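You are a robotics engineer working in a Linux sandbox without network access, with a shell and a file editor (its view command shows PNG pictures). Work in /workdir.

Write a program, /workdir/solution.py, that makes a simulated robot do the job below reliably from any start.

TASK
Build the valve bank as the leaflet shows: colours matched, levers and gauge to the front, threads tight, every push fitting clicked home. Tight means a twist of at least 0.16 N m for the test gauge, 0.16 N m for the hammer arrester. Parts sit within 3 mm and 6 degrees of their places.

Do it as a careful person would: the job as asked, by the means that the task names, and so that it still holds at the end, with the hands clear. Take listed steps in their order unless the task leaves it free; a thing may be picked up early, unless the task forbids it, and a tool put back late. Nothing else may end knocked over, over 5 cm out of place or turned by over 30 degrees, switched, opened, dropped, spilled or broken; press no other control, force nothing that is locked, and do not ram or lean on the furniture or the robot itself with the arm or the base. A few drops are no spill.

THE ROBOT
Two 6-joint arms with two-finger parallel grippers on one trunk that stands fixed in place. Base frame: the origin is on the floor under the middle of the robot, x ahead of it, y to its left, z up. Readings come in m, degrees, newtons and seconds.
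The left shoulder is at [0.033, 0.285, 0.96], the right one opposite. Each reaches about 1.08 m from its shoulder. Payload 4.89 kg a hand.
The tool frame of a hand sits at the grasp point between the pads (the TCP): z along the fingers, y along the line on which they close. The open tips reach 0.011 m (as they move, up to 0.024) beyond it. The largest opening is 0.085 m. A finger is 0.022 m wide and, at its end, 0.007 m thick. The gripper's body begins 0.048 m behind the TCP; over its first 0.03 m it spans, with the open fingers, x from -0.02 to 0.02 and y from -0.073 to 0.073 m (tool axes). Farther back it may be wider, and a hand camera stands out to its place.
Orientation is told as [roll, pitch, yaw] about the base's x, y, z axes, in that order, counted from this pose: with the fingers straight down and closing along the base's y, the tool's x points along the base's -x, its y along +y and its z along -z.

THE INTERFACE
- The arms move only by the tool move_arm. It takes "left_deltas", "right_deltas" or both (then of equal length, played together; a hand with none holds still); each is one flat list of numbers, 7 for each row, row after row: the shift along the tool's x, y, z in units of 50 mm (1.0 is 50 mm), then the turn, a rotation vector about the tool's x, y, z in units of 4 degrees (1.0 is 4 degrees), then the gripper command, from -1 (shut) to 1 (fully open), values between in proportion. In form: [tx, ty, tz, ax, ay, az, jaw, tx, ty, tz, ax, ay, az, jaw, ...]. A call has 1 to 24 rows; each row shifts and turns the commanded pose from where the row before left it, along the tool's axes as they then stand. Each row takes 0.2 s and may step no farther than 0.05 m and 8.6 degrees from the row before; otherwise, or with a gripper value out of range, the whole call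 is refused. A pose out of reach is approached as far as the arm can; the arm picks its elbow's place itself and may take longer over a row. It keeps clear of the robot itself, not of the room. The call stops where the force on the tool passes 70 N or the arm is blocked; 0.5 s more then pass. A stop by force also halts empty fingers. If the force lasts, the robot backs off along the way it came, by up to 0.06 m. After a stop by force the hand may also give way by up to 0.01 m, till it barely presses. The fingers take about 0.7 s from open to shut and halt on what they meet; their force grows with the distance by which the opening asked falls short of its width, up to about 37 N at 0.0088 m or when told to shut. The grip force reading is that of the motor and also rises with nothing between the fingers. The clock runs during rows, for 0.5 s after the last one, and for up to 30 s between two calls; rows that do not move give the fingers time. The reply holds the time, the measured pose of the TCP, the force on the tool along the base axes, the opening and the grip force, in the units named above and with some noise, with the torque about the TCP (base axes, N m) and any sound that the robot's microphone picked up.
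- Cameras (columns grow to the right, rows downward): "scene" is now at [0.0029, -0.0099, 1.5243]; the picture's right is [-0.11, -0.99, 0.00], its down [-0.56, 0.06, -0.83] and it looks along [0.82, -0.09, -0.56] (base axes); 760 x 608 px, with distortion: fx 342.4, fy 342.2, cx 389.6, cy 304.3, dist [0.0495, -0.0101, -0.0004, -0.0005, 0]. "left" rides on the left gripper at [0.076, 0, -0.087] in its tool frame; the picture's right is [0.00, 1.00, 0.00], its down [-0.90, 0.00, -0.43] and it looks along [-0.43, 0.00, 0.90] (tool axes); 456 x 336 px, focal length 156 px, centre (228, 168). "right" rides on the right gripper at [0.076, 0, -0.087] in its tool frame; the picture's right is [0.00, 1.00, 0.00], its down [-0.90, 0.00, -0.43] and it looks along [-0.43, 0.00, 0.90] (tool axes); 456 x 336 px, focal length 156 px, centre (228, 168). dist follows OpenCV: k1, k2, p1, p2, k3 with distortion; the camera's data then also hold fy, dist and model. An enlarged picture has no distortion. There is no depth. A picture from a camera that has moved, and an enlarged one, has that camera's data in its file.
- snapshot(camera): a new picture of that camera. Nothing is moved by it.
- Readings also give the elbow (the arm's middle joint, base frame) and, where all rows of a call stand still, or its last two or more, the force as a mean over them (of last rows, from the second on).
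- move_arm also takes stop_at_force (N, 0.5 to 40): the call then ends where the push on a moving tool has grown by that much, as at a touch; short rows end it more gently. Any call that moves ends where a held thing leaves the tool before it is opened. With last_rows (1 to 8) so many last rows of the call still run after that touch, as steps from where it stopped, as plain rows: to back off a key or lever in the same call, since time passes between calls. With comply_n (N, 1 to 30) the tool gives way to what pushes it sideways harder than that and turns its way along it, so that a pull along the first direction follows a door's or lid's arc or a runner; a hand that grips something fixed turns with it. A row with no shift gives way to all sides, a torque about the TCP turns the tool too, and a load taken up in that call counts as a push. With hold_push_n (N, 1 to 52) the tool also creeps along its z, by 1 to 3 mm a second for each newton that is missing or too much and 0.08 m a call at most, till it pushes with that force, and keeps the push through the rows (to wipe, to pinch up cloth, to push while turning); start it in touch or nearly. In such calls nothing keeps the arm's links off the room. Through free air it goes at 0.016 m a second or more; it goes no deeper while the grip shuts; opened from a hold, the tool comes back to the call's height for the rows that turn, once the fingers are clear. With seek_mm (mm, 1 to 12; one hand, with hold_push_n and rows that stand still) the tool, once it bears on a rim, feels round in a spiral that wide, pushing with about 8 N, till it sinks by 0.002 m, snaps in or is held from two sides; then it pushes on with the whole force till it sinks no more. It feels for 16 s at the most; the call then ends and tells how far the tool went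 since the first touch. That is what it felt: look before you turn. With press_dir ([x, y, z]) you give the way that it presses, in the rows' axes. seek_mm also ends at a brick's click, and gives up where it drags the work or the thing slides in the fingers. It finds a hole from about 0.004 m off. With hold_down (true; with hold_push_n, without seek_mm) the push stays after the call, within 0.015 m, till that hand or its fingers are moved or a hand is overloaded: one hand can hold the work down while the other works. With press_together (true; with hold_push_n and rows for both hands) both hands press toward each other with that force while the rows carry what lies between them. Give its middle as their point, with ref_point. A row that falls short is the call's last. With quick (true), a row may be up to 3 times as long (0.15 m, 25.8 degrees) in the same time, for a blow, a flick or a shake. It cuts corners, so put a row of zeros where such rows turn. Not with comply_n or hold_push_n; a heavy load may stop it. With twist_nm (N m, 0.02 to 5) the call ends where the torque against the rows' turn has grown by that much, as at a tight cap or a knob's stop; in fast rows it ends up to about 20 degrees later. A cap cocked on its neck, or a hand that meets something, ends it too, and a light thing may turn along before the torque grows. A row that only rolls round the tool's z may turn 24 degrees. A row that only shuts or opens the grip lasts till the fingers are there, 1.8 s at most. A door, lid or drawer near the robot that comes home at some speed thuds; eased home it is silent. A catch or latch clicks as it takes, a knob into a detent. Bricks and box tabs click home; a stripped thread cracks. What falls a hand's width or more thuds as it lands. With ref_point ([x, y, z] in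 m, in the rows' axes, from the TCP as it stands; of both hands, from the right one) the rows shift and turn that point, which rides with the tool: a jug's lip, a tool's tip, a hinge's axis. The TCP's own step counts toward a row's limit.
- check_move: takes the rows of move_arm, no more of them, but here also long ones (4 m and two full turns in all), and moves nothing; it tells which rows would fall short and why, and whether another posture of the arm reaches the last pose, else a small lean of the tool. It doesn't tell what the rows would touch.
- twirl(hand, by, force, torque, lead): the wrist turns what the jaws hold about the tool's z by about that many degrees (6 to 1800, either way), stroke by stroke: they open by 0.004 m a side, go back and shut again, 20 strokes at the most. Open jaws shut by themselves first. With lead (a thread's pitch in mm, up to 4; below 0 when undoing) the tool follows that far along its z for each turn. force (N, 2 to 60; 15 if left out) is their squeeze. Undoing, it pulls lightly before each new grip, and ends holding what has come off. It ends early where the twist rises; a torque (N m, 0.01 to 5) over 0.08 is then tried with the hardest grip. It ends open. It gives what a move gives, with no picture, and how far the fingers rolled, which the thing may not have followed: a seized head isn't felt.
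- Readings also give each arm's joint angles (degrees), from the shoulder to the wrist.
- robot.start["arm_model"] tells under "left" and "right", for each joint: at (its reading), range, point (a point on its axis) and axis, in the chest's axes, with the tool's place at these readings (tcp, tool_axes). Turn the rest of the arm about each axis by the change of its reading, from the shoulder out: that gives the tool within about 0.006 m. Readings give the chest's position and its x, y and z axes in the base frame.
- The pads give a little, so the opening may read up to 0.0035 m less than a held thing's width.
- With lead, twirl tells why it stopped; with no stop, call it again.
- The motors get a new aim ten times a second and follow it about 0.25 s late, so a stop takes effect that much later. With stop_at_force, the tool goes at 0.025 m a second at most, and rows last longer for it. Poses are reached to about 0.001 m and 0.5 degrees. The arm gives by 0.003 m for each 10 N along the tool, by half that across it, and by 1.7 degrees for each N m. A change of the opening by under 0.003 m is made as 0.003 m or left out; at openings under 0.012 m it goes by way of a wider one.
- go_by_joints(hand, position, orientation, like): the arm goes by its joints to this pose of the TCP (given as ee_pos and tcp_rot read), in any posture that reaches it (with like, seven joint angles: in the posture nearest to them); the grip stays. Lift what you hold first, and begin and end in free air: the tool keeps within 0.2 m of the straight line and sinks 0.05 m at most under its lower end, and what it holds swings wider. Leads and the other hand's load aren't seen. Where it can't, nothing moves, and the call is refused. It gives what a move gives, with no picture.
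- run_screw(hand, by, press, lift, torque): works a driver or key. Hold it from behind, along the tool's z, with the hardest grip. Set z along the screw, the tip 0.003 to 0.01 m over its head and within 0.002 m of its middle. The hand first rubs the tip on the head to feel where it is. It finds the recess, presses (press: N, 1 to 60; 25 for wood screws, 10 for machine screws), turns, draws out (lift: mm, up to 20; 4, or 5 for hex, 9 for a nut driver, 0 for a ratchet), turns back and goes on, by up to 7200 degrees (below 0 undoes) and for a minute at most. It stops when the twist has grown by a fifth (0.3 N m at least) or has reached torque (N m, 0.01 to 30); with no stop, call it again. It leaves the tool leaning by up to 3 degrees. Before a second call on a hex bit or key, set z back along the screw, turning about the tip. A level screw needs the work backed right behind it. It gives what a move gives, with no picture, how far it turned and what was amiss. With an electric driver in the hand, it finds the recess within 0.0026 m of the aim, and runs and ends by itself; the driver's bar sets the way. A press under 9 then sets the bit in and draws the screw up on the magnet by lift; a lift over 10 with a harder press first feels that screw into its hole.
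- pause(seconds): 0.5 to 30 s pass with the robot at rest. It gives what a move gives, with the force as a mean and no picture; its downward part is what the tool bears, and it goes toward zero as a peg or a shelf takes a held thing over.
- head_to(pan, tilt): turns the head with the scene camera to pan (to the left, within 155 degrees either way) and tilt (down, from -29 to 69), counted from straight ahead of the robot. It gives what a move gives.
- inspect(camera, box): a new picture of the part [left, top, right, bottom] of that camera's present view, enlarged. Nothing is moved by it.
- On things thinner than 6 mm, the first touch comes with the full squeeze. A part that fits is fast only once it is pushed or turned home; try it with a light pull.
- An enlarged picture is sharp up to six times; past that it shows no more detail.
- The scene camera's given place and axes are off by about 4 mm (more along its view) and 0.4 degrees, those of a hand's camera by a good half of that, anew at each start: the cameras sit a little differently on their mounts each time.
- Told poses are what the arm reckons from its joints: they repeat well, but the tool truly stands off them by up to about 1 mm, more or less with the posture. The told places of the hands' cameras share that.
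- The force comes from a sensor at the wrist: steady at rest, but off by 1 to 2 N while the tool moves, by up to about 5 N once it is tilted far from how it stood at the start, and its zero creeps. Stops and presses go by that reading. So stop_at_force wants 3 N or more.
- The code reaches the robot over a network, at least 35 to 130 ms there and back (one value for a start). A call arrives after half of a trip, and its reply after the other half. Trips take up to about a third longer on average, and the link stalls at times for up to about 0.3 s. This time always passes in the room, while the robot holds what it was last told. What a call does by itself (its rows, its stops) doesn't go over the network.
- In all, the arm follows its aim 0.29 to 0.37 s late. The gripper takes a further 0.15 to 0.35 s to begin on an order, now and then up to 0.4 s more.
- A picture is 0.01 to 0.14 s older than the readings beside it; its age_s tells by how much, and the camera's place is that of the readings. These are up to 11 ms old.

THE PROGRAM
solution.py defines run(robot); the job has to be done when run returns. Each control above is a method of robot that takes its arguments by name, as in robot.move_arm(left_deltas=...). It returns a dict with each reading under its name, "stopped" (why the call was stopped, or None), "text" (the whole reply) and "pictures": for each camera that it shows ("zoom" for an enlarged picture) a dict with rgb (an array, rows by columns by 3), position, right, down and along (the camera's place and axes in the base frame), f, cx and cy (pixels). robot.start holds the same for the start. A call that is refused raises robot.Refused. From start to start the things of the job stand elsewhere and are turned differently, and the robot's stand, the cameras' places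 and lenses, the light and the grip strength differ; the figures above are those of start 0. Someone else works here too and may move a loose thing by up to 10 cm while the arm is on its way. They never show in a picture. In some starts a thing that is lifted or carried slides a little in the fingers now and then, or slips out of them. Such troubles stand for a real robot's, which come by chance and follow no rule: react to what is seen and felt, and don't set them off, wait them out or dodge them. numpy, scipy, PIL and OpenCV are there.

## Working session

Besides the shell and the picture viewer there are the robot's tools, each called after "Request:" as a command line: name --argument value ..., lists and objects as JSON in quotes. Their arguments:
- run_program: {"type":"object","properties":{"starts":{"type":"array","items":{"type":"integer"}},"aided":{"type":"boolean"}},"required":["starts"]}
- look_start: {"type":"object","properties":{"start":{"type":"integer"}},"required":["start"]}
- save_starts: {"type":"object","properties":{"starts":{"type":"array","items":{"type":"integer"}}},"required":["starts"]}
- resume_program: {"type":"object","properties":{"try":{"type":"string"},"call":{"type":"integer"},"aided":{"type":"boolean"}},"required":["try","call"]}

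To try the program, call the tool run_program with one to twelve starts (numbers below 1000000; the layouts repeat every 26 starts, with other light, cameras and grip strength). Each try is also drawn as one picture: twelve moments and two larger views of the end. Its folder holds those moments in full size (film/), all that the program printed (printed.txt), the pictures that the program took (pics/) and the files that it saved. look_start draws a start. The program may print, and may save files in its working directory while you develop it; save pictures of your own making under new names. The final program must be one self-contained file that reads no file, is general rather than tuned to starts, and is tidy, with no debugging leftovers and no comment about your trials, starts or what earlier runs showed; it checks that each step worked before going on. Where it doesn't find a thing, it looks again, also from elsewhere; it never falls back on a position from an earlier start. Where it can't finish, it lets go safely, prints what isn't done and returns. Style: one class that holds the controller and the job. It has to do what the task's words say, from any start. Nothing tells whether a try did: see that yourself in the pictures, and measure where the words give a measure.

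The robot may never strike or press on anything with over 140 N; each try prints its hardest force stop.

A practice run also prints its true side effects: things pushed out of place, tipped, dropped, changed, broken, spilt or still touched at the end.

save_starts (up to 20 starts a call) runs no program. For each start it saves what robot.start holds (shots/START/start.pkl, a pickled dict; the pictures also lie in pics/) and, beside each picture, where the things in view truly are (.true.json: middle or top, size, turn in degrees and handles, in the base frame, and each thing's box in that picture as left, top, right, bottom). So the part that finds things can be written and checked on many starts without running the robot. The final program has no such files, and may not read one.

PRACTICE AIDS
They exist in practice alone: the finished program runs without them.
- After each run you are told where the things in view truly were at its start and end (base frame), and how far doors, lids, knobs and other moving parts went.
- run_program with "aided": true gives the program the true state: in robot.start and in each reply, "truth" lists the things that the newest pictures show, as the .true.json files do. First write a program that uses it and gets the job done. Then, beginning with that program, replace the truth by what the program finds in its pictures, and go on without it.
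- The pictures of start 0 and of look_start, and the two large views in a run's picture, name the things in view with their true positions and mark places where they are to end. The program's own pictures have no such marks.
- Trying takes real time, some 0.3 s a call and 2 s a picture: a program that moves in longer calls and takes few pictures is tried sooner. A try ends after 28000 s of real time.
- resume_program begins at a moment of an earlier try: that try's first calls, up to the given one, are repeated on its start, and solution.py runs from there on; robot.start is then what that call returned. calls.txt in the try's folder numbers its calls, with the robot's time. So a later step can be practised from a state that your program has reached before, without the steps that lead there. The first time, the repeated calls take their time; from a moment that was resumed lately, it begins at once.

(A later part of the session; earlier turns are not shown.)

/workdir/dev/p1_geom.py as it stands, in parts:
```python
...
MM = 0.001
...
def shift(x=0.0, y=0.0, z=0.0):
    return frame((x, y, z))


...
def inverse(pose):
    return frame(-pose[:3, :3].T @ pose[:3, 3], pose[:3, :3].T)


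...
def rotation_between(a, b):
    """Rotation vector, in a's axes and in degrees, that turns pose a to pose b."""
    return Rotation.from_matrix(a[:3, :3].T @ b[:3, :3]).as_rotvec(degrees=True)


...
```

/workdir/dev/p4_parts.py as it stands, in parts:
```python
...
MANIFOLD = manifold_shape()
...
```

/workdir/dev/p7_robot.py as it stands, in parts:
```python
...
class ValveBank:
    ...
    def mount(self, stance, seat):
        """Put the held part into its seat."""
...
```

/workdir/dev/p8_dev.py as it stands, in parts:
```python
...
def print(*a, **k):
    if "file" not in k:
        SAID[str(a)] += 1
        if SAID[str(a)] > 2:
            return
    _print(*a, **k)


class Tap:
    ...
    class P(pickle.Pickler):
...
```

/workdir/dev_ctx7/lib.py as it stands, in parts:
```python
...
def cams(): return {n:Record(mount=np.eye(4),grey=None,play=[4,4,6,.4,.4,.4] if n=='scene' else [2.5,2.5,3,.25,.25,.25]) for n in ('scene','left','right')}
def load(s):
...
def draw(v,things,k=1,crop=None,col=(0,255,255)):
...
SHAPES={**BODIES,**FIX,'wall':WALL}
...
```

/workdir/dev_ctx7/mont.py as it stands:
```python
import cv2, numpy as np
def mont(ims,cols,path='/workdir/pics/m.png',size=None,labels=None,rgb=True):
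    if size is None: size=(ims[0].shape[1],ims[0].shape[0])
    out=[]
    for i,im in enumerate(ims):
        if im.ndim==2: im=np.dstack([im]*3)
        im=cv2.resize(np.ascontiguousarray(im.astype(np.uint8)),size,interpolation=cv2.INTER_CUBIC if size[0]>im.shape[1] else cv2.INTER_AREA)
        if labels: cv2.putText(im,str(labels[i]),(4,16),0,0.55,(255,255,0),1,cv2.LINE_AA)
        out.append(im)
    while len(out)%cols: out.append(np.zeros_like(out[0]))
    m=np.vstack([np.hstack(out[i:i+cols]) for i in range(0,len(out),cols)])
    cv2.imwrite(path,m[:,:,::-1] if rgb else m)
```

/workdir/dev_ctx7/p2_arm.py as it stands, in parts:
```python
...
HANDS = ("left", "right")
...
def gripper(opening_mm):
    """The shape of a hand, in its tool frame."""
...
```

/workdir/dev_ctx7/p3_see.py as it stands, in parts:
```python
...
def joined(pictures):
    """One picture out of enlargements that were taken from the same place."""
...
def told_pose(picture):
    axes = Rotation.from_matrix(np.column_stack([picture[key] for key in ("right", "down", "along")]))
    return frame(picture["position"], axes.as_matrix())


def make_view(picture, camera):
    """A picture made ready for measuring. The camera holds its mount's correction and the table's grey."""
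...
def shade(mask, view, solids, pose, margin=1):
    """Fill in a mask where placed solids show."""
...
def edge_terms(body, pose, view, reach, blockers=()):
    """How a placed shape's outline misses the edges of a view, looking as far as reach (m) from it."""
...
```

```bash
cd /workdir/dev; cat p8_dev.py; cat lib.py; head -30 /workdir/runs/035_start162/log.txt; ls /workdir/runs/035_start162 /workdir/runs/035_start162/pics | head -70
```

```text
# ================================================================ DEV ONLY
import os, pickle, time, traceback
np.set_printoptions(precision=2, suppress=True, linewidth=200)
RESUME = None
ONLY = None
LOG = open("log.txt", "w")
B = None


def log(*a):
    print(f"[{B.robot.n:4d} {B.readings['clock']:6.1f}]", "  " * DEPTH[0], *a, file=LOG, flush=True)


DEPTH = [0]
SAID = Counter()
_print = print


def print(*a, **k):
    if "file" not in k:
        SAID[str(a)] += 1
        if SAID[str(a)] > 2:
            return
    _print(*a, **k)


class Tap:
    def __init__(self, robot, n=0):
        self.r, self.n, self.start, self.Refused = robot, n, robot.start, robot.Refused

    def __getattr__(self, name):
        def f(**k):
            self.n += 1
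            out = getattr(self.r, name)(**k)
            if out.get("stopped") or out.get("heard"):
                log("!!", str(out.get("stopped"))[:110], "| heard", out.get("heard"))
            return out
        return f


def brief(x):
    if isinstance(x, np.ndarray) and x.shape == (4, 4):
        return f"@{np.round(x[:3, 3] * 1000, 1).tolist()} z{np.round(x[:3, 2], 2).tolist()}"
    if isinstance(x, np.ndarray):
        return str(np.round(x, 3).tolist())
    if isinstance(x, Record):
        if hasattr(x, "name"):
            return x.name + (f"@{np.round(middle_of(x) * 1000).astype(int).tolist()}t{angle(x.pose[:3, 2], Z):.0f}" if hasattr(x, "pose") else "") + (f" tr{x.trust:.2f}" if hasattr(x, "trust") else "")
        if hasattr(x, "hand"):
            return f"<{x.hand} w{x.grasp.width * 1000:.0f} c{x.cost:.1f}" + (f" lean{angle(x.tool[:3, 2], -Z):.0f} roll{posture(x.hand, x.tool).roll:.0f} op{getattr(x, 'opening', 0) * 1000:.0f}" if hasattr(x, "tool") else "") + ">"
        return "R"
    if isinstance(x, list):
        return "[" + ", ".join(map(brief, x)) + "]"
    return str(x)[:40]


def err(a, b):
    return f"d{(b[:3, 3] - a[:3, 3]) * 1000} r{a[:3, :3] @ rotation_between(a, b)}"


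def traced(name):
    f = getattr(ValveBank, name)

    def g(self, *a, **k):
        log(name, *map(brief, a))
        DEPTH[0] += 1
        try:
            return f(self, *a, **k)
        except Trouble as t:
            if not hasattr(t, "told"):
                t.told = log("TROUBLE", t)
            raise
        finally:
            DEPTH[0] -= 1
    setattr(ValveBank, name, g)


for _n in ("examine find_missing pick hand_over put_aside move_aside clear_spot fetch mount press set_right check screw_in push_in").split():
    traced(_n)


def hook(name):
    def deco(g):
        if hasattr(ValveBank, name):
            f = getattr(ValveBank, name)
            setattr(ValveBank, name, lambda *a, **k: g(f, *a, **k))
        else:
            f = globals()[name]
            globals()[name] = lambda *a, **k: g(f, *a, **k)
    return deco


@hook("make_view")
def _(f, picture, camera):
    v = f(picture, camera)
    v.rgb, v.n = picture["rgb"], B.robot.n
    return v


def slim(v):
    return Record(**{k: x for k, x in vars(v).items() if k not in ("tone", "paints", "colour", "camera", "rgb", "blind")},
                  png=cv2.imencode(".png", v.rgb)[1], blindpng=cv2.imencode(".png", v.blind)[1], mount=v.camera.mount, grey=v.camera.grey)


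def dump(tag, views, things, **more):
    os.makedirs("dbg", exist_ok=True)
    ims = []
    for v in views:
        im = v.rgb.copy()
        im[v.blind > 0] = im[v.blind > 0] * 0.8 + [0, 0, 40]
        for t in things:
            pts = outline(t.body, carry(inverse(t.pose), eye_of(v)[:3, 3]), 2 * MM)[0]
            for u in project(v, carry(t.pose, pts)):
                if np.abs(u).max() < 5000:
                    cv2.circle(im, tuple(np.round(u * 16).astype(int)), 10, (0, 255, 255), -1, cv2.LINE_AA, 4)
        ims.append(im if len(views) == 1 else cv2.resize(im, (456, 336), interpolation=cv2.INTER_AREA))
    cv2.imwrite(f"dbg/{B.robot.n:04d}_{tag}.jpg", np.hstack(ims)[:, :, ::-1])
    pickle.dump(dict(views=[slim(v) for v in views], things=[(t.name, t.pose) for t in things], known=[(t.name, t.pose) for t in B.standing()], **more),
                open(f"dbg/{B.robot.n:04d}_{tag}.pkl", "wb"))


@hook("find_parts")
def _(f, names, views, known, area, hints=(), **k):
    t = time.process_time()
    out = f(names, views, known, area, hints, **k)
    log(f"found ({time.process_time() - t:.0f}s of {len(names)})", brief(out))
    dump("find", views, out, names=names, area=area, hints=[(h.name, h.pose) for h in hints])
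    return out


@hook("plan_chain")
def _(f, starts, seat, *a):
    t = time.process_time()
    out = f(starts, seat, *a)
    log(f"plan ({time.process_time() - t:.0f}s)", brief(links_of(out)))
    return out


LASTFIT = []


@hook("fit")
def _(f, body, pose, views, *a, **k):
    out = f(body, pose, views, *a, **k)
    LASTFIT.append((body, pose, views, out))
    del LASTFIT[:-100]
    return out


def tell_fit(tag, name, ref=None, count=1):
    body, pose, views, out = max(LASTFIT[-count:], key=lambda x: x[3][1])
    log(tag, f"{out[1]:.2f}", err(pose if ref is None else ref, out[0]))
    dump(tag, views, [placed(name, body, out[0])], start=pose)


@hook("look_at_held")
def _(f, self, hand, views, offset=np.eye(4)):
    name, grasp, tool = self.held[hand].name, self.held[hand].grasp.pose, offset @ self.pose(hand)
    LASTFIT.clear()
    try:
        return f(self, hand, views, offset)
    finally:
        if self.held[hand]:
            after = placed(name, BODIES[name], tool @ inverse(self.held[hand].grasp.pose))
            log("held", f"{LASTFIT[0][3][1]:.2f} {max(x[3][1] for x in LASTFIT[:60]):.2f} {LASTREFIT[0][1]:.2f}", "tool axes:", err(inverse(grasp), inverse(self.held[hand].grasp.pose)), "w", self.width(hand))
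        else:
            after = placed(name, BODIES[name], tool @ inverse(grasp))
        dump("held", views, [after], tool=tool, grasp=grasp, width=self.width(hand))


@hook("register")
def _(f, view, things, blockers):
    out = f(view, things, blockers)
    log("register", out[:3, 3] * 1000)
    return out


@hook("take")
def _(f, self, hand, part, grasp, goal):
    if not any(self.held.values()):
        tell_fit("pre", part.name)
    f(self, hand, part, grasp, goal)
    log("took", err(goal, self.pose(hand)), "w", self.width(hand), "g", self.readings[f"{hand}_finger_force"], "F", self.force(hand))


@hook("set_fingers")
def _(f, self, hand, opening):
    f(self, hand, opening)
    if opening == 0 and not HOME[0]:
        log("shut", self.width(hand))


@hook("settle")
def _(f, self, hand, goal, reach=0.02):
    n = self.robot.n
    f(self, hand, goal, reach)
    if not HOME[0]:
        log("settled", self.robot.n - n, err(goal, self.pose(hand)))


HOME = [None]


@hook("push_in")
def _(f, self, hand, home, rest, limit):
    HOME[0] = hand, home, rest
    log("push", err(home, self.pose(hand)), "F", self.force(hand) - rest)
    try:
        return f(self, hand, home, rest, limit)
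    finally:
        HOME[0] = None


@hook("screw_in")
def _(f, self, hand, seat, home):
    HOME[0] = hand, home, 0
    log("screw", err(home, self.pose(hand)))
    try:
        f(self, hand, seat, home)
    finally:
        HOME[0] = None


@hook("play")
def _(f, self, paths, **k):
    out = f(self, paths, **k)
    if HOME[0]:
        hand, home, rest = HOME[0]
        log(" ", err(home, self.pose(hand)), "F", self.force(hand) - rest, "M", self.readings[f"{hand}_moment"], "w", self.width(hand))
    return out


@hook("seated_pose")
def _(f, seat, views, blockers):
    out = f(seat, views, blockers)
    log("check", len(views), f"{LASTREFIT[0][1]:.2f}", "NONE" if out is None else err(seat.pose, out))
    dump("check", views, [placed(seat.name, seat.body, LASTREFIT[0][0])], start=seat.pose)
    return out


LASTREFIT = [None]


@hook("refit")
def _(f, name, pose, views, *a):
    out = LASTREFIT[0] = f(name, pose, views, *a)
    if differ(pose, out[0], 0.004, 5):
        log("REFIT", err(pose, out[0]))
    return out


KEEP = "attempt aim rests vain_searches opening held cameras site steps fixtures loose last_seen shifted".split()


@hook("advance")
def _(f, self, seat):
    os.makedirs("st", exist_ok=True)
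    state = {k: getattr(self, k) for k in KEEP if hasattr(self, k)}
    state["cameras"] = {n: Record(**{**vars(c), "wide": {**c.wide, "rgb": np.zeros(c.wide["rgb"].shape[:2] + (0,))}}) for n, c in self.cameras.items()}
    state["readings"] = {k: v for k, v in self.readings.items() if k != "pictures"}

    class P(pickle.Pickler):
        def persistent_id(self, o):
            return NAMES.get(id(o))
    P(open(f"st/{self.robot.n:04d}.pkl", "wb")).dump(state)
    if ONLY and kind_of(seat.name) == ONLY:
        raise KeyboardInterrupt
    return f(self, seat)


SHAPES = {**BODIES, "manifold": MANIFOLD, "rack": RACK, "holder": HOLDER, "leaflet": LEAFLET, "wall": WALL}
NAMES = {id(b): n for n, b in SHAPES.items()}


def load_state(path):
    class U(pickle.Unpickler):
        def persistent_load(self, n):
            return SHAPES[n]
    return U(open(path, "rb")).load()


def run(robot):
    global B
    t0 = time.time()
    try:
        if RESUME:
            B = ValveBank.__new__(ValveBank)
            B.__dict__.update(load_state(RESUME))
            for s in sum(B.steps, []):
                s.__dict__.setdefault("corrections", 0), s.__dict__.setdefault("misses", 0)
            B.robot, B.snapped = Tap(robot, int(RESUME[-8:-4])), False
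            B.readings = {**B.readings, **robot.start}
            if "EXPERIMENT" in globals():
                return EXPERIMENT(B)
            for step in B.steps:
                B.complete(step)
            B.withdraw()
        else:
            B = ValveBank(Tap(robot))
            B.build()
    except (Trouble, Defeat) as t:
        print("GAVE UP", t)
    except KeyboardInterrupt:
        pass
    except Exception:
        print(traceback.format_exc()[-1500:])
    print(f"calls {B.robot.n} clock {B.readings['clock']} real {time.time() - t0:.0f}")
import sys,pickle,time,os; sys.path.insert(0,'/workdir/dev')
os.environ['OMP_NUM_THREADS']='1'; os.environ['OPENBLAS_NUM_THREADS']='1'
from mont import mont
for _f in ('p1_geom','p2_arm','p3_see','p4_parts','p5_find','p6_plan'):
    if os.path.exists(f'/workdir/dev/{_f}.py'): exec(compile(open(f'/workdir/dev/{_f}.py').read(),_f,'exec'))
np.set_printoptions(precision=4,suppress=True,linewidth=170)
def cams(): return {n:Record(mount=np.eye(4),grey=None,play=[4,4,6,.4,.4,.4] if n=='scene' else [2.5,2.5,3,.25,.25,.25]) for n in ('scene','left','right')}
def load(s):
    d=pickle.load(open(f'/workdir/data/sv/{s}.pkl','rb')); C=cams()
    def mk(p,cam):
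        v=make_view(p,C[cam]); v.rgb=p['rgb']; v.name=p.get('name'); v.at=p.get('at'); v.cam=cam
        for h,T in p.get('pose',{}).items(): shade(v.blind,v,gripper(85).solids,T,3)
        return v
    D=Record(cams=C,truth=d['truth'],scene=mk(joined(d['tiles']),'scene'),cal=[mk(p,p['cam']) for p in d['cal']],looks=[mk(p,p['cam']) for p in d['looks']])
    P=d['cal'][2]['pose']['left'][:3,3]; D.rough=shift(P[0]+0.01,P[1]-0.15,0.74)
    return D
def draw(v,things,k=1,crop=None,col=(0,255,255)):
    im=cv2.resize(v.rgb,None,fx=k,fy=k,interpolation=cv2.INTER_CUBIC)
    for body,pose in things:
        pts=outline(body,carry(inverse(pose),eye_of(v)[:3,3]),2*MM)[0]
        for u in project(v,carry(pose,pts)):
            if np.abs(u).max()<5000: cv2.circle(im,tuple(np.round(((u+0.5)*k-0.5)*16).astype(int)),12,col,-1,cv2.LINE_AA,4)
    if crop is not None:
        u=project(v,crop[0])*k; w=int(crop[1]*k*v.f/np.linalg.norm(crop[0]-eye_of(v)[:3,3])); im=cv2.getRectSubPix(im,(2*w,int(1.48*w)),tuple(map(float,u)))
    return im
def dims_terms(make,P,keys,pose,view,reach,blockers=()):
    """edge terms plus jacobian wrt shape parameters"""
    body=make.cache[0]; t=edge_terms(body,pose,view,reach,blockers)
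    if t is None: return None,None
    loc=carry(inverse(pose),t.points); ab=body.b-body.a
    pts,e=outline(body,carry(inverse(pose),eye_of(view)[:3,3]),max(1.5*MM,body.half.max()/50))
    from scipy.spatial import cKDTree
    e=e[cKDTree(pts).query(loc)[1]]; al=((loc-body.a[e])*ab[e]).sum(1)/(ab[e]**2).sum(1)
    J=np.column_stack([(((b.a[e]+(b.b-b.a)[e]*al[:,None]-loc)@pose[:3,:3].T)*t.slope).sum(1)/0.01 for b in make.cache[1:]])
    return t,J
def prep(make,P,keys): make.cache=[make(P)]+[make({**P,k:P[k]+0.01}) for k in keys]
def loadc(s):
    D=load(s); D.pose,m=pickle.load(open('/workdir/data/man.pkl','rb'))[1][s]
    for k in m: D.cams[k].mount=m[k]
    return D
def ortho(v,T,xs,ys,k=2.5):
    g=np.stack(np.meshgrid(np.arange(xs[1],xs[0],-1/k),np.arange(ys[1],ys[0],-1/k),[0],indexing='ij'),-1)[:,:,0]*MM
    im=cv2.remap(v.rgb,project(v,carry(T,g)).astype(np.float32),None,cv2.INTER_CUBIC)
    for x in range(xs[0]//20*20+20,xs[1],20):
        r=int((xs[1]-x)*k); im[r,::4]=(0,255,255); cv2.putText(im,str(x),(0,r),0,0.4,(255,255,0))
    for y in range(ys[0]//20*20+20,ys[1],20):
        c=int((ys[1]-y)*k); im[::4,c]=(0,255,255); cv2.putText(im,str(y),(c,10),0,0.35,(255,255,0))
    return im
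def regrey(v,pose):
    g=np.stack(np.meshgrid([-0.16,-0.13,-0.1,-0.08,0.09,0.11],np.arange(-0.45,0.2,0.01),[0]),-1).reshape(-1,3)
    uv=project(v,carry(pose,g)).round().astype(int); uv=uv[((uv>0)&(uv<v.size)).all(1)]; return v.tone[uv[:,1],uv[:,0]]
FIX={'manifold':MANIFOLD,'rack':RACK,'holder':HOLDER,'leaflet':LEAFLET}
def loadf(s):
    D=loadc(s)
    for c in D.cams: D.cams[c].grey=np.median(np.vstack([regrey(w,D.pose) for w in [D.scene]+D.cal if w.cam==c]),0)
    D.fix=[Record(name=n,body=FIX[n],pose=p) for n,p in pickle.load(open(f'/workdir/data/fix{s}.pkl','rb'))]
    D.area=carry(D.pose,[(x,y,0) for x in (-0.197,0.42) for y in (-0.592,0.592)])
    return D
def terr(D,t):
    k=t.name.split(); c=carry(t.pose,t.body.middle)
    cs=[q for q in D.truth if 'crude' not in q and q['name'].split()[-1]==k[-1] and (len(k)==1 or q['name'].startswith(k[0]))]
    if not cs: return None,None
    q=min(cs,key=lambda q:np.linalg.norm(q['centre']-c)); return (c-q['centre'])*1000,q
SHAPES={**BODIES,**FIX,'wall':WALL}
def undump(path):
    import glob
    path=glob.glob(f'/workdir/runs/{path}*.pkl')[0] if not path.endswith('.pkl') else path
    d=pickle.load(open(path,'rb'))
    for v in d['views']:
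        v.rgb=cv2.imdecode(v.png,1); v.blind=cv2.imdecode(v.blindpng,0); v.camera=Record(mount=v.mount,grey=v.grey); v.paints={}
        v.tone=np.log(cv2.GaussianBlur(v.rgb.astype(np.float32),(0,0),0.8)+10)
    for k in ('things','known','hints'):
        if k in d: d[k]=[placed(n,SHAPES[n],p) for n,p in d[k]]
    return Record(**d)
[  17   22.6]  found (10s of 18) [cover@[944, -14, 747]t0 tr1.62, cover@[917, -237, 747]t0 tr1.61, cover@[960, -389, 747]t0 tr1.61, cover@[946, -563, 747]t0 tr1.57, green tube@[818, 377, 791]t0 tr1.53, red valve@[934, 256, 782]t0 tr1.52, blue tube@[1026, 343, 791]t0 tr1.51, gauge@[832, -315, 763]t90 tr1.44, red tube@[888, 365, 791]t0 tr1.43, yellow tube@[957, 354, 791]t0 tr1.42, stop@[730, -579, 754]t0 tr1.35, stop@[768, -441, 754]t0 tr1.36, stop@[705, -195, 754]t0 tr1.30, stop@[717, -92, 754]t0 tr1.32, yellow valve@[845, 242, 766]t90 tr1.29, blue valve@[649, 214, 752]t90 tr1.15, arrester@[635, -505, 753]t90 tr1.12, green valve@[981, 243, 769]t90 tr0.58]
[  19   46.9]  find_missing gauge arrester red valve blue valve green valve yellow valve red tube blue tube green tube yellow tube cover cover cover cover stop stop stop stop
[  19   46.9]  fetch gauge@[821, 102, 823]t0
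[  19   46.9]    find_missing gauge
[  19   46.9]    examine [0.832, -0.315, 0.763]
[  23   58.5]      found (2s of 1) [gauge@[830, -315, 765]t89 tr1.24]
[  23   58.5]    plan (0s) [<right w50 c0.2>, <left w22 c9.5>]
[  23   58.5]    pick <right w50 c0.2 lean2 roll-87 op68> gauge@[830, -315, 765]t89 tr1.24
[  25   67.0]      pre 0.77 d[-0.82 -0.42  0.16] r[ 0.22 -0.27 -0.58]
[  26   68.3]      settled 1 d[ 0.15 -0.47 -0.49] r[ 0.03 -0.17  0.15]
[  28   72.6]      shut 0.0484
[  28   72.6]      took d[ 0.05 -0.62 -0.3 ] r[ 0.03 -0.17 -0.05] w 0.0484 g 43.6 F [0.31 0.21 0.51]
[  29   74.4]  plan (0s) [<right w50 c0.0>, <left w22 c9.3>]
[  29   74.4]  hand_over <left w22 c9.3>
[  33   84.8]    held 0.77 0.77 0.74 tool axes: d[-0.53 -0.21  0.02] r[ 0.85  0.27 -0.12] w 0.0484
[  35   88.3]    settled 2 d[-0.11  0.43 -0.12] r[0.22 0.19 0.17]
[  37   91.8]    shut 0.0224
[  37   91.8]    took d[ 0.54  0.73 -0.05] r[-0.59  0.13 -0.14] w 0.0224 g 43.9 F [1.85 1.63 0.28]
[  39   94.4]  plan (0s) [<left w22 c0.3>]
[  39   94.4]  mount <left w22 c0.3 lean0 roll103 op40> gauge@[821, 102, 823]t0
[  43  104.2]    register [ 0.33  0.74 -0.97]
[  43  104.2]    register [ 0.24 -0.   -0.28]
[  43  104.2]    held 0.74 0.74 0.75 tool axes: d[ 0.99 -1.77 -1.45] r[ 1.07 -0.34 -0.17] w 0.022
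[  44  106.7]    settled 1 d[-0.02 -0.05  0.06] r[-0.03  0.17 -0.15]
[  45  106.7]    !! stopped in row 4 (left hand): the force on the tool changed by as much as was asked; the commanded pose now li | heard None
[  45  108.2]    screw d[-0.12  0.25  3.86] r[-0.04 -0.23 -0.15]
[  45  108.2]    screw_in left gauge@[821, 102, 823]t0 @[820.6, 103.0, 854.8] z[-0.02, -0.01, -1.0]
[  46  113.3]        d[-0.42 -1.75  3.26] r[  -1.15    0.06 -179.84] F [-7.1  0.1  3.4] M [0.29, 0.25, 0.05] w 0.022
[  47  115.5]        d[-0.32 -1.65  3.36] r[  -1.15    0.22 -179.94] F [ 0.16 -0.11  0.75] M [-0.01, 0.03, 0.01] w 0.072
[  48  118.0]        d[ 1.78 -1.35  2.36] r[ 0.26 -1.54  0.25] F [ 0.  -0.1 -0.1] M [0.01, -0.02, 0.0] w 0.072
/workdir/runs/035_start162:
calls.txt
dbg
film
film.png
log.txt
pics
printed.txt
solution.py
st

/workdir/runs/035_start162/pics:
000_left.json
000_left.png
000_right.json
000_right.png
000_scene.json
000_scene.png
005_scene.json
005_scene.png
006_zoom.json
006_zoom.png
007_zoom.json
007_zoom.png
008_zoom.json
008_zoom.png
009_zoom.json
009_zoom.png
012_zoom.json
012_zoom.png
013_zoom.json
013_zoom.png
015_zoom.json
015_zoom.png
016_zoom.json
016_zoom.png
019_zoom.json
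019_zoom.png
020_zoom.json
020_zoom.png
026_zoom.json
026_zoom.png
028_zoom.json
028_zoom.png
031_zoom.json
031_zoom.png
040_zoom.json
040_zoom.png
041_zoom.json
041_zoom.png
054_zoom.json
054_zoom.png
055_zoom.json
055_zoom.png
1000_zoom.json
1000_zoom.png
1002_zoom.json
1002_zoom.png
1004_zoom.json
1004_zoom.png
1007_scene.json
1007_scene.png
1008_zoom.json
1008_zoom.png
1009_zoom.json
1009_zoom.png
1010_zoom.json
1010_zoom.png
1011_zoom.json
1011_zoom.png
```

```bash
cd /workdir/dev; cat u9.py | head -30; cat > v1.py <<'E'
from lib import *
import glob
class U(pickle.Unpickler):
    def persistent_load(self,n): return SHAPES[n]
for r in sorted(glob.glob('/workdir/runs/03[05]_start*')):
    fs=sorted(glob.glob(r+'/st/*.pkl'))
    if not fs: continue
    S=U(open(fs[0],'rb')).load()
    print(r[-12:], 'site', np.round(S['site'][:3,3]*1000,1), *[f"{n[0]} {np.round(c.mount[:3,3]*1000,1)} {np.round(rotation_between(np.eye(4),c.mount),2)}" for n,c in S['cameras'].items()])
E
./py v1.py
```

```text
from lib import *
import glob
def state(path):
    class U(pickle.Unpickler):
        def persistent_load(self,n): return SHAPES[n]
    S=Record(**U(open('/workdir/runs/'+path,'rb')).load()); S.built=[s for st in S.steps for s in st if s.state!='empty']; return S
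def explain(part,things,n=14):
    rows=[]
    for s in sorted(picks_of(part),key=lambda s:s.cost):
        t=tightness(s,things); g=np.min([room(s.hand,frame(s.back*w)@s.tool,s.grasp.width+0.007,things) for w in (0,0.02,0.045)],0)
        rows.append((-g.min(),s.hand,round(s.cost,2),round(angle(s.tool[:3,2],-Z)),round(posture(s.hand,s.tool).roll),t,[(n,round(float(x*1000),1)) for n,x in zip(['table']+[t.name for t in things],g) if x<0.004]))
    for r in sorted(rows,key=lambda r:r[0])[:n]: print(*r[1:])
if __name__=='__main__':
    S=state('027_start116/st/0509.pkl'); part=[p for p in S.loose if p.name=='red tube'][0]
    explain(part,S.fixtures+S.built+[p for p in S.loose if p is not part])
030_start120 site [820.1 -10.6 740. ] s [2.  0.9 2.2] [-0.2  -0.02 -0.52] r [ 0.7  0.1 -5.8] [-0.03 -0.15 -0.23] l [-1.8 -0.4  2.6] [-0.11  0.14  0.01]
030_start121 site [819.5 -60.1 740. ] s [-2.2  0.8  2.3] [ 0.   -0.31  0.24] r [ 1.5  1.9 -2.5] [ 0.15 -0.26  0.11] l [-1.8 -1.4 -3.6] [ 0.06  0.06 -0.04]
030_start122 site [820.  -10.6 740. ] s [-0.9 -3.3  2.5] [ 0.4  -0.07 -0.04] r [-0.2  1.2 -3.9] [ 0.02 -0.25  0.25] l [-2.1 -0.3 -0.7] [ 0.33 -0.18  0.32]
030_start123 site [820.1  -9.2 740.1] s [-1.6 -0.3  0.6] [-0.29 -0.04  0.17] r [ 0.4 -0.2  3.9] [-0.21 -0.08  0.24] l [ 2.5 -0.7 -2.9] [-0.04 -0.15  0.24]
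030_start124 site [819.9 -10.  740. ] s [-1.1 -0.1 -1.6] [ 0.03 -0.19  0.12] r [-0.8  2.1  3. ] [-0.13 -0.15 -0.04] l [-0.2 -2.   0.2] [ 0.14 -0.01 -0.06]
030_start125 site [820.  -10.2 740. ] s [ 1.5  0.9 -4.8] [-0.03 -0.03  0.09] r [-2.5 -0.7  0.8] [ 0.06 -0.01  0.06] l [-3.  -1.7 -2.5] [0.14 0.27 0.02]
030_start126 site [820.1  89.6 740. ] s [ 0.6 -1.9 -5.8] [ 0.48 -0.35  0.23] r [1.1 0.6 3.9] [ 0.12  0.07 -0.26] l [2.5 1.6 3.8] [ 0.03  0.13 -0.19]
030_start127 site [820.1 -59.9 740.1] s [-1.   1.4  0. ] [-0.22  0.22  0.12] r [1.  0.4 1.2] [0.1  0.09 0.13] l [-0.9 -2.7  0.7] [ 0.29 -0.14  0.13]
030_start128 site [820.5  -9.7 740. ] s [ 0.9 -1.4  1.7] [ 0.21 -0.03  0.06] r [ 2.5 -1.7  3.3] [0.03 0.03 0.15] l [-1.   0.5 -0.3] [-0.   -0.05 -0.14]
030_start129 site [869.9 -10.1 740. ] s [ 3.3 -1.2  5. ] [ 0.13  0.31 -0.23] r [1.5 1.  3.7] [ 0.05  0.01 -0.16] l [-3.2  0.2  0.1] [ 0.02  0.15 -0.12]
030_start135 site [820.9  40.3 740. ] s [ 0.8 -1.4  1. ] [ 0.13 -0.12 -0.41] r [-1.9 -0.9  6.3] [ 0.37  0.02 -0.09] l [1.4 0.4 1.6] [-0.16  0.06 -0.07]
030_start145 site [820.   39.7 740. ] s [ 0.6  0.1 -4.2] [-0.19 -0.3  -0.09] r [-2.2  2.3  5.6] [-0.19  0.14 -0.21] l [ 0.2  1.  -1. ] [-0.06  0.21 -0.25]
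035_start156 site [819.9 -10.5 740. ] s [-1.4 -4.8 -2.8] [ 0.36 -0.3  -0.06] r [2.2 0.3 5.9] [ 0.21  0.05 -0.05] l [ 1.1 -0.6  1.7] [ 0.17 -0.02  0.17]
035_start157 site [819.7  -9.8 740.1] s [-0.1  0.9  0.7] [-0.1   0.17  0.14] r [-0.9  2.5 -2.6] [0.16 0.01 0.18] l [ 0.6 -1.3 -1.6] [-0.09 -0.09  0.03]
035_start158 site [820.2  89.3 740. ] s [ 3.7 -1.1 -3. ] [ 0.05  0.28 -0.04] r [1.6 1.3 4. ] [ 0.11  0.02 -0.11] l [0.5 1.2 3.4] [-0.06  0.02 -0.39]
035_start159 site [ 821.1 -110.4  740. ] s [1.1 1.3 8.1] [-0.17  0.23 -0.44] r [ 1.   0.4 -2.9] [ 0.07  0.02 -0.05] l [-2.7 -0.8  6.7] [ 0.09 -0.06 -0.34]
035_start160 site [ 820.  -109.9  740. ] s [-3.3  0.8 -2.5] [-0.13 -0.22  0.37] r [0.5 1.3 4.2] [-0.05  0.07  0.06] l [-1.4 -0.8  3.7] [ 0.1  -0.1   0.13]
035_start162 site [821.  -59.7 740.1] s [-1.7 -1.7  3.9] [-0.14 -0.16  0.43] r [-0.1 -1.5  2.8] [-0.03 -0.12  0.23] l [ 1.9 -0.6  0.1] [-0.37  0.09  0.01]
035_start163 site [819.6 -60.2 740. ] s [ 2.5 -0.5 -0.2] [-0.02  0.03 -0.41] r [2.  0.3 0.4] [0.23 0.09 0.03] l [0.1 0.3 1.9] [-0.04  0.32 -0.37]
035_start164 site [820.4  89.6 740. ] s [-0.1 -0.9  9.1] [ 0.17 -0.33  0.43] r [0.7 0.  6.5] [ 0.21  0.05 -0.15] l [-0.4 -0.1 -0.1] [ 0.2  -0.14 -0.05]
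035_start165 site [820.2 -10.5 740. ] s [-2.8  0.9 -5.2] [-0.14 -0.44 -0.21] r [-0.6 -1.  -2.5] [-0.05  0.11  0.09] l [ 0.1 -1.7 -1. ] [-0.01 -0.11  0.09]
035_start166 site [ 820.1 -110.4  740. ] s [ 0.3 -0.8  3.4] [ 0.12 -0.26 -0.09] r [-1.2 -0.3  0.5] [-0.04 -0.15 -0.07] l [ 0.6  0.7 -2. ] [ 0.06  0.12 -0.23]
035_start167 site [820.  -10.1 740. ] s [ 0.5 -2.1 -1.3] [0.39 0.11 0.37] r [0.1 0.9 1.7] [-0.   -0.33  0.19] l [ 1.   0.1 -0.1] [ 0.29 -0.14  0.06]
035_start168 site [820.   -9.8 740. ] s [-2.1 -1.2 -1.4] [ 0.19 -0.29  0.41] r [ 0.3 -2.5  6.1] [ 0.15 -0.14 -0.01] l [0.9 0.6 2.6] [ 0.18 -0.15  0.02]
```

```bash
cd /workdir/runs/035_start162; head -24 calls.txt | cut -c1-200; cat pics/012_zoom.json; cat pics/000_left.json; grep -n "pre \|held \|check \|register" log.txt | head -60 | cut -c1-150
```

```text
1 2.9 s move_arm
2 5.9 s move_arm
3 7.1 s head_to
4 7.2 s snapshot
5 7.4 s inspect
6 7.5 s inspect
7 7.6 s inspect
8 7.8 s inspect
9 13.8 s move_arm
10 13.9 s inspect
11 14.0 s inspect
12 18.2 s move_arm
13 18.3 s inspect
14 18.4 s inspect
15 22.6 s move_arm
16 22.7 s inspect
17 22.8 s inspect
18 42.5 s move_arm
19 46.9 s move_arm
20 53.9 s move_arm
21 54.1 s inspect
22 58.5 s move_arm
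23 58.6 s inspect
24 67.0 s move_arm
{"position": [0.8549, 0.148, 1.0183], "right": [0.822, -0.5694, 0.0029], "down": [-0.5157, -0.7423, 0.4277], "along": [-0.2415, -0.3531, -0.9039], "f": 338.8, "cx": 206.3, "cy": 188.6, "age_s": 0.054}{"position": [0.5719, 0.238, 1.1436], "right": [-0.0003, 1.0, 0.0008], "down": [0.9026, -0.0001, 0.4304], "along": [0.4304, 0.0009, -0.9026], "f": 156.3, "cx": 228.0, "cy": 168.0, "age_s": 0.036}9:[  25   67.0]      pre 0.77 d[-0.82 -0.42  0.16] r[ 0.22 -0.27 -0.58]
15:[  33   84.8]    held 0.77 0.77 0.74 tool axes: d[-0.53 -0.21  0.02] r[ 0.85  0.27 -0.12] w 0.0484
21:[  43  104.2]    register [ 0.33  0.74 -0.97]
22:[  43  104.2]    register [ 0.24 -0.   -0.28]
23:[  43  104.2]    held 0.74 0.74 0.75 tool axes: d[ 0.99 -1.77 -1.45] r[ 1.07 -0.34 -0.17] w 0.022
77:[  95  205.6]  check gauge@[821, 102, 823]t0
78:[  97  205.6]    register [ 1.33 -0.03  2.06]
79:[  97  205.6]    register [ 0.17 -0.04 -0.25]
80:[  97  205.6]    check 2 0.74 d[-1.    0.32  0.56] r[ 0.54 -0.33  1.13]
87:[ 104  232.1]      pre 0.73 d[-0.96  0.13 -0.07] r[ 0.02  0.07 -0.11]
91:[ 110  239.3]      !! stopped in row 5 (right hand): the held thing left the tool; the commanded pose is now the measured one | heard None
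102:[ 128  278.6]      pre 0.70 d[-0.89  0.22  0.01] r[ 0.04  0.13 -0.09]
108:[ 139  302.2]    held 0.52 0.57 0.55 tool axes: d[-3.11 -0.07  4.04] r[-0.15  0.41 -0.56] w 0.0267
111:[ 146  319.3]    held 0.61 0.61 0.59 tool axes: d[ 1.01 -0.28 -1.84] r[-0.03  1.3  -0.17] w 0.0267
117:[ 158  348.4]    held 0.50 0.60 0.63 tool axes: d[ 5.25 -0.93 -2.71] r[-0.   -0.35 -0.28] w 0.026
120:[ 163  360.8]    held 0.66 0.66 0.64 tool axes: d[-0.18  0.06 -0.04] r[ 0.    0.19 -0.09] w 0.026
126:[ 172  378.1]    register [-0.21  0.23 -0.32]
127:[ 172  378.1]    register [ 0.27 -0.04 -0.14]
128:[ 172  378.1]    held 0.36 0.72 0.79 tool axes: d[-1.37  0.33 -4.96] r[-0.51 -0.59 -0.  ] w 0.0265
131:[ 175  380.8]    register [-0.1   0.29 -0.2 ]
132:[ 175  380.8]    register [ 0.26 -0.12 -0.16]
133:[ 175  380.8]    held 0.79 0.79 0.78 tool axes: d[-0.05 -0.18  0.25] r[0.13 0.11 0.  ] w 0.0265
209:[ 249  501.1]  check arrester@[820, -222, 835]t0
210:[ 251  501.1]    register [-0.17  0.04 -0.08]
211:[ 251  501.1]    register [ 0.2  -0.05 -0.11]
212:[ 251  501.1]    check 2 0.79 d[ 0.22  0.06 -0.52] r[ 0.18 -0.34 -0.  ]
242:[ 303  656.8]      pre 0.40 d[ 2.53  1.32 -0.72] r[-0.63 -0.4  -3.28]
248:[ 309  665.3]    !! stopped in row 22 (right hand): the held thing left the tool; the commanded pose is now the measured one | heard thud
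301:[ 392  893.6]      pre 0.76 d[-0.74  1.36  0.75] r[ 0.05 -0.55 -0.  ]
307:[ 398  906.3]    !! stopped in row 5 (left hand): the held thing left the tool; the commanded pose is now the measured one | heard None
353:[ 446 1048.4]      pre 0.78 d[ 2.39 -1.01  2.02] r[-2.46 -1.18 -0.58]
359:[ 456 1072.7]    held 0.64 0.64 0.67 tool axes: d[-1.32 -1.11 -0.23] r[ 1.3   1.48 -2.1 ] w 0.0244
365:[ 467 1094.9]    register [0.01 0.03 0.02]
366:[ 467 1094.9]    register [-0.04 -0.07  0.12]
367:[ 467 1094.9]    held 0.74 0.75 0.73 tool axes: d[ 1.24  0.98 -3.79] r[-0.19  0.34 -0.67] w 0.0252
370:[ 470 1098.1]    register [0.3  0.5  0.13]
371:[ 470 1098.1]    register [-0.11 -0.07  0.09]
372:[ 470 1098.1]    held 0.75 0.75 0.74 tool axes: d[ 0.39 -0.74  0.32] r[ 0.12 -0.02 -0.  ] w 0.0252
390:[ 486 1117.2]  check yellow valve@[816, -150, 822]t0
391:[ 488 1117.2]    register [0.15 0.13 0.03]
392:[ 488 1117.2]    register [-0.02 -0.06  0.13]
393:[ 488 1117.2]    check 2 0.84 d[-0.07 -0.14  0.04] r[-0.01 -0.   -0.3 ]
433:[ 527 1242.5]      pre 0.48 d[ 0.85 -0.85 -0.94] r[-0.86  0.01 -0.19]
439:[ 536 1261.8]    held 0.37 0.58 0.59 tool axes: d[-2.89 -0.63  0.37] r[ 0.74  0.4  -0.43] w 0.0377
442:[ 541 1274.6]    held 0.58 0.58 0.59 tool axes: d[-0.14 -0.21 -0.01] r[0.08 0.2  0.09] w 0.0377
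448:[ 550 1291.6]    register [-0.22  0.09  0.73]
449:[ 550 1291.6]    register [-0.08  0.01  0.15]
450:[ 550 1291.6]    held 0.49 0.51 0.51 tool axes: d[-1.72 -0.21  1.33] r[-0.56 -0.34 -0.08] w 0.0244
467:[ 565 1309.6]  check blue valve@[816, -30, 822]t0
468:[ 567 1309.6]    register [-0.42  0.26  0.64]
469:[ 567 1309.6]    register [-0.06  0.06  0.22]
470:[ 567 1309.6]    check 2 0.57 d[ 0.83  0.02 -0.64] r[-0.35  0.   -0.53]
838:[1168 2675.1]      pre 0.81 d[-0.21 -0.58  0.98] r[ 0.33 -0.05  0.14]
844:[1175 2687.7]    register [ 1.68  1.36 -1.01]
845:[1175 2687.7]    register [-0.22 -0.04  0.17]
846:[1175 2687.7]    held 0.39 0.41 0.67 tool axes: d[ 0.73 -1.01 -0.64] r[-1.52  0.15  0.12] w 0.0368
852:[1181 2694.7]    register [ 1.71  1.47 -1.15]
853:[1181 2694.7]    register [-0.18 -0.05  0.23]
854:[1181 2694.7]    held 0.67 0.67 0.66 tool axes: d[-0.27 -0.1   0.01] r[0.07 0.1  0.34] w 0.0368
860:[1187 2701.6]    register [ 1.68  1.41 -1.1 ]
```

```bash
cd /workdir/dev; cat > v2.py <<'E'
from lib import *
import glob, json
def pic(r,n):
    j=json.load(open(f'{r}/pics/{n}.json')); j['rgb']=cv2.imread(f'{r}/pics/{n}.png')[:,:,::-1].copy()
    for k in ('position','right','down','along'): j[k]=np.array(j[k])
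    return j
class U(pickle.Unpickler):
    def persistent_load(self,n): return SHAPES[n]
def calib_data(run):
    r='/workdir/runs/'+run
    S=U(open(sorted(glob.glob(r+'/st/*.pkl'))[0],'rb')).load()
    names=[os.path.basename(f)[:-5] for f in sorted(glob.glob(r+'/pics/0[0-2][0-9]_zoom.json'))]
    C=cams()
    ov=make_view(joined([pic(r,n) for n in names[:4]]),C['scene']); ov.rgb=joined([pic(r,n) for n in names[:4]])['rgb']
    views=[]
    for i in range(3):
        ps={h:pic(r,names[4+2*i+k]) for k,h in enumerate(HANDS)}
        tools={h:told_pose(ps[h])@inverse(S['cameras'][h].place) for h in HANDS}
        for h in HANDS:
            v=make_view(ps[h],C[h]); v.rgb=ps[h]['rgb']; v.cam=h
            for g in HANDS: shade(v.blind,v,gripper(85).solids,tools[g],3)
            views.append(v)
            if i==1 and h=='left': P=tools[h][:3,3]
    return S,C,ov,views,shift(P[0]+0.01,P[1]-0.15,0.74)
if __name__=='__main__':
    S,C,ov,views,rough=calib_data(sys.argv[1])
    print(rough[:3,3], HANDS)
    for n in C: C[n].mount=S['cameras'][n].mount
    for v in views:
        t=edge_terms(MANIFOLD,S['site'],v,0.8*MM); print(v.cam,t.support.mean(), np.abs(t.miss).mean())
    ims=[draw(v,[(MANIFOLD,S['site'])],1.5) for v in views]
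    cv2.imwrite('/workdir/pics/m.png',np.vstack([np.hstack(ims[i:i+2]) for i in (0,2,4)])[:,:,::-1])
E
./py v2.py 035_start162
```

```text
[ 0.8221 -0.064   0.74  ] ('left', 'right')
left 0.6580530348376077 0.6557928021682413
right 0.8555843248038785 0.35896352555311717
left 0.25424354848148456 1.1584759614842364
right 0.8578616525849135 0.35274282049351924
left 0.595827506865185 0.7220871261437107
right 0.8698689377146342 0.34407266213846877
```

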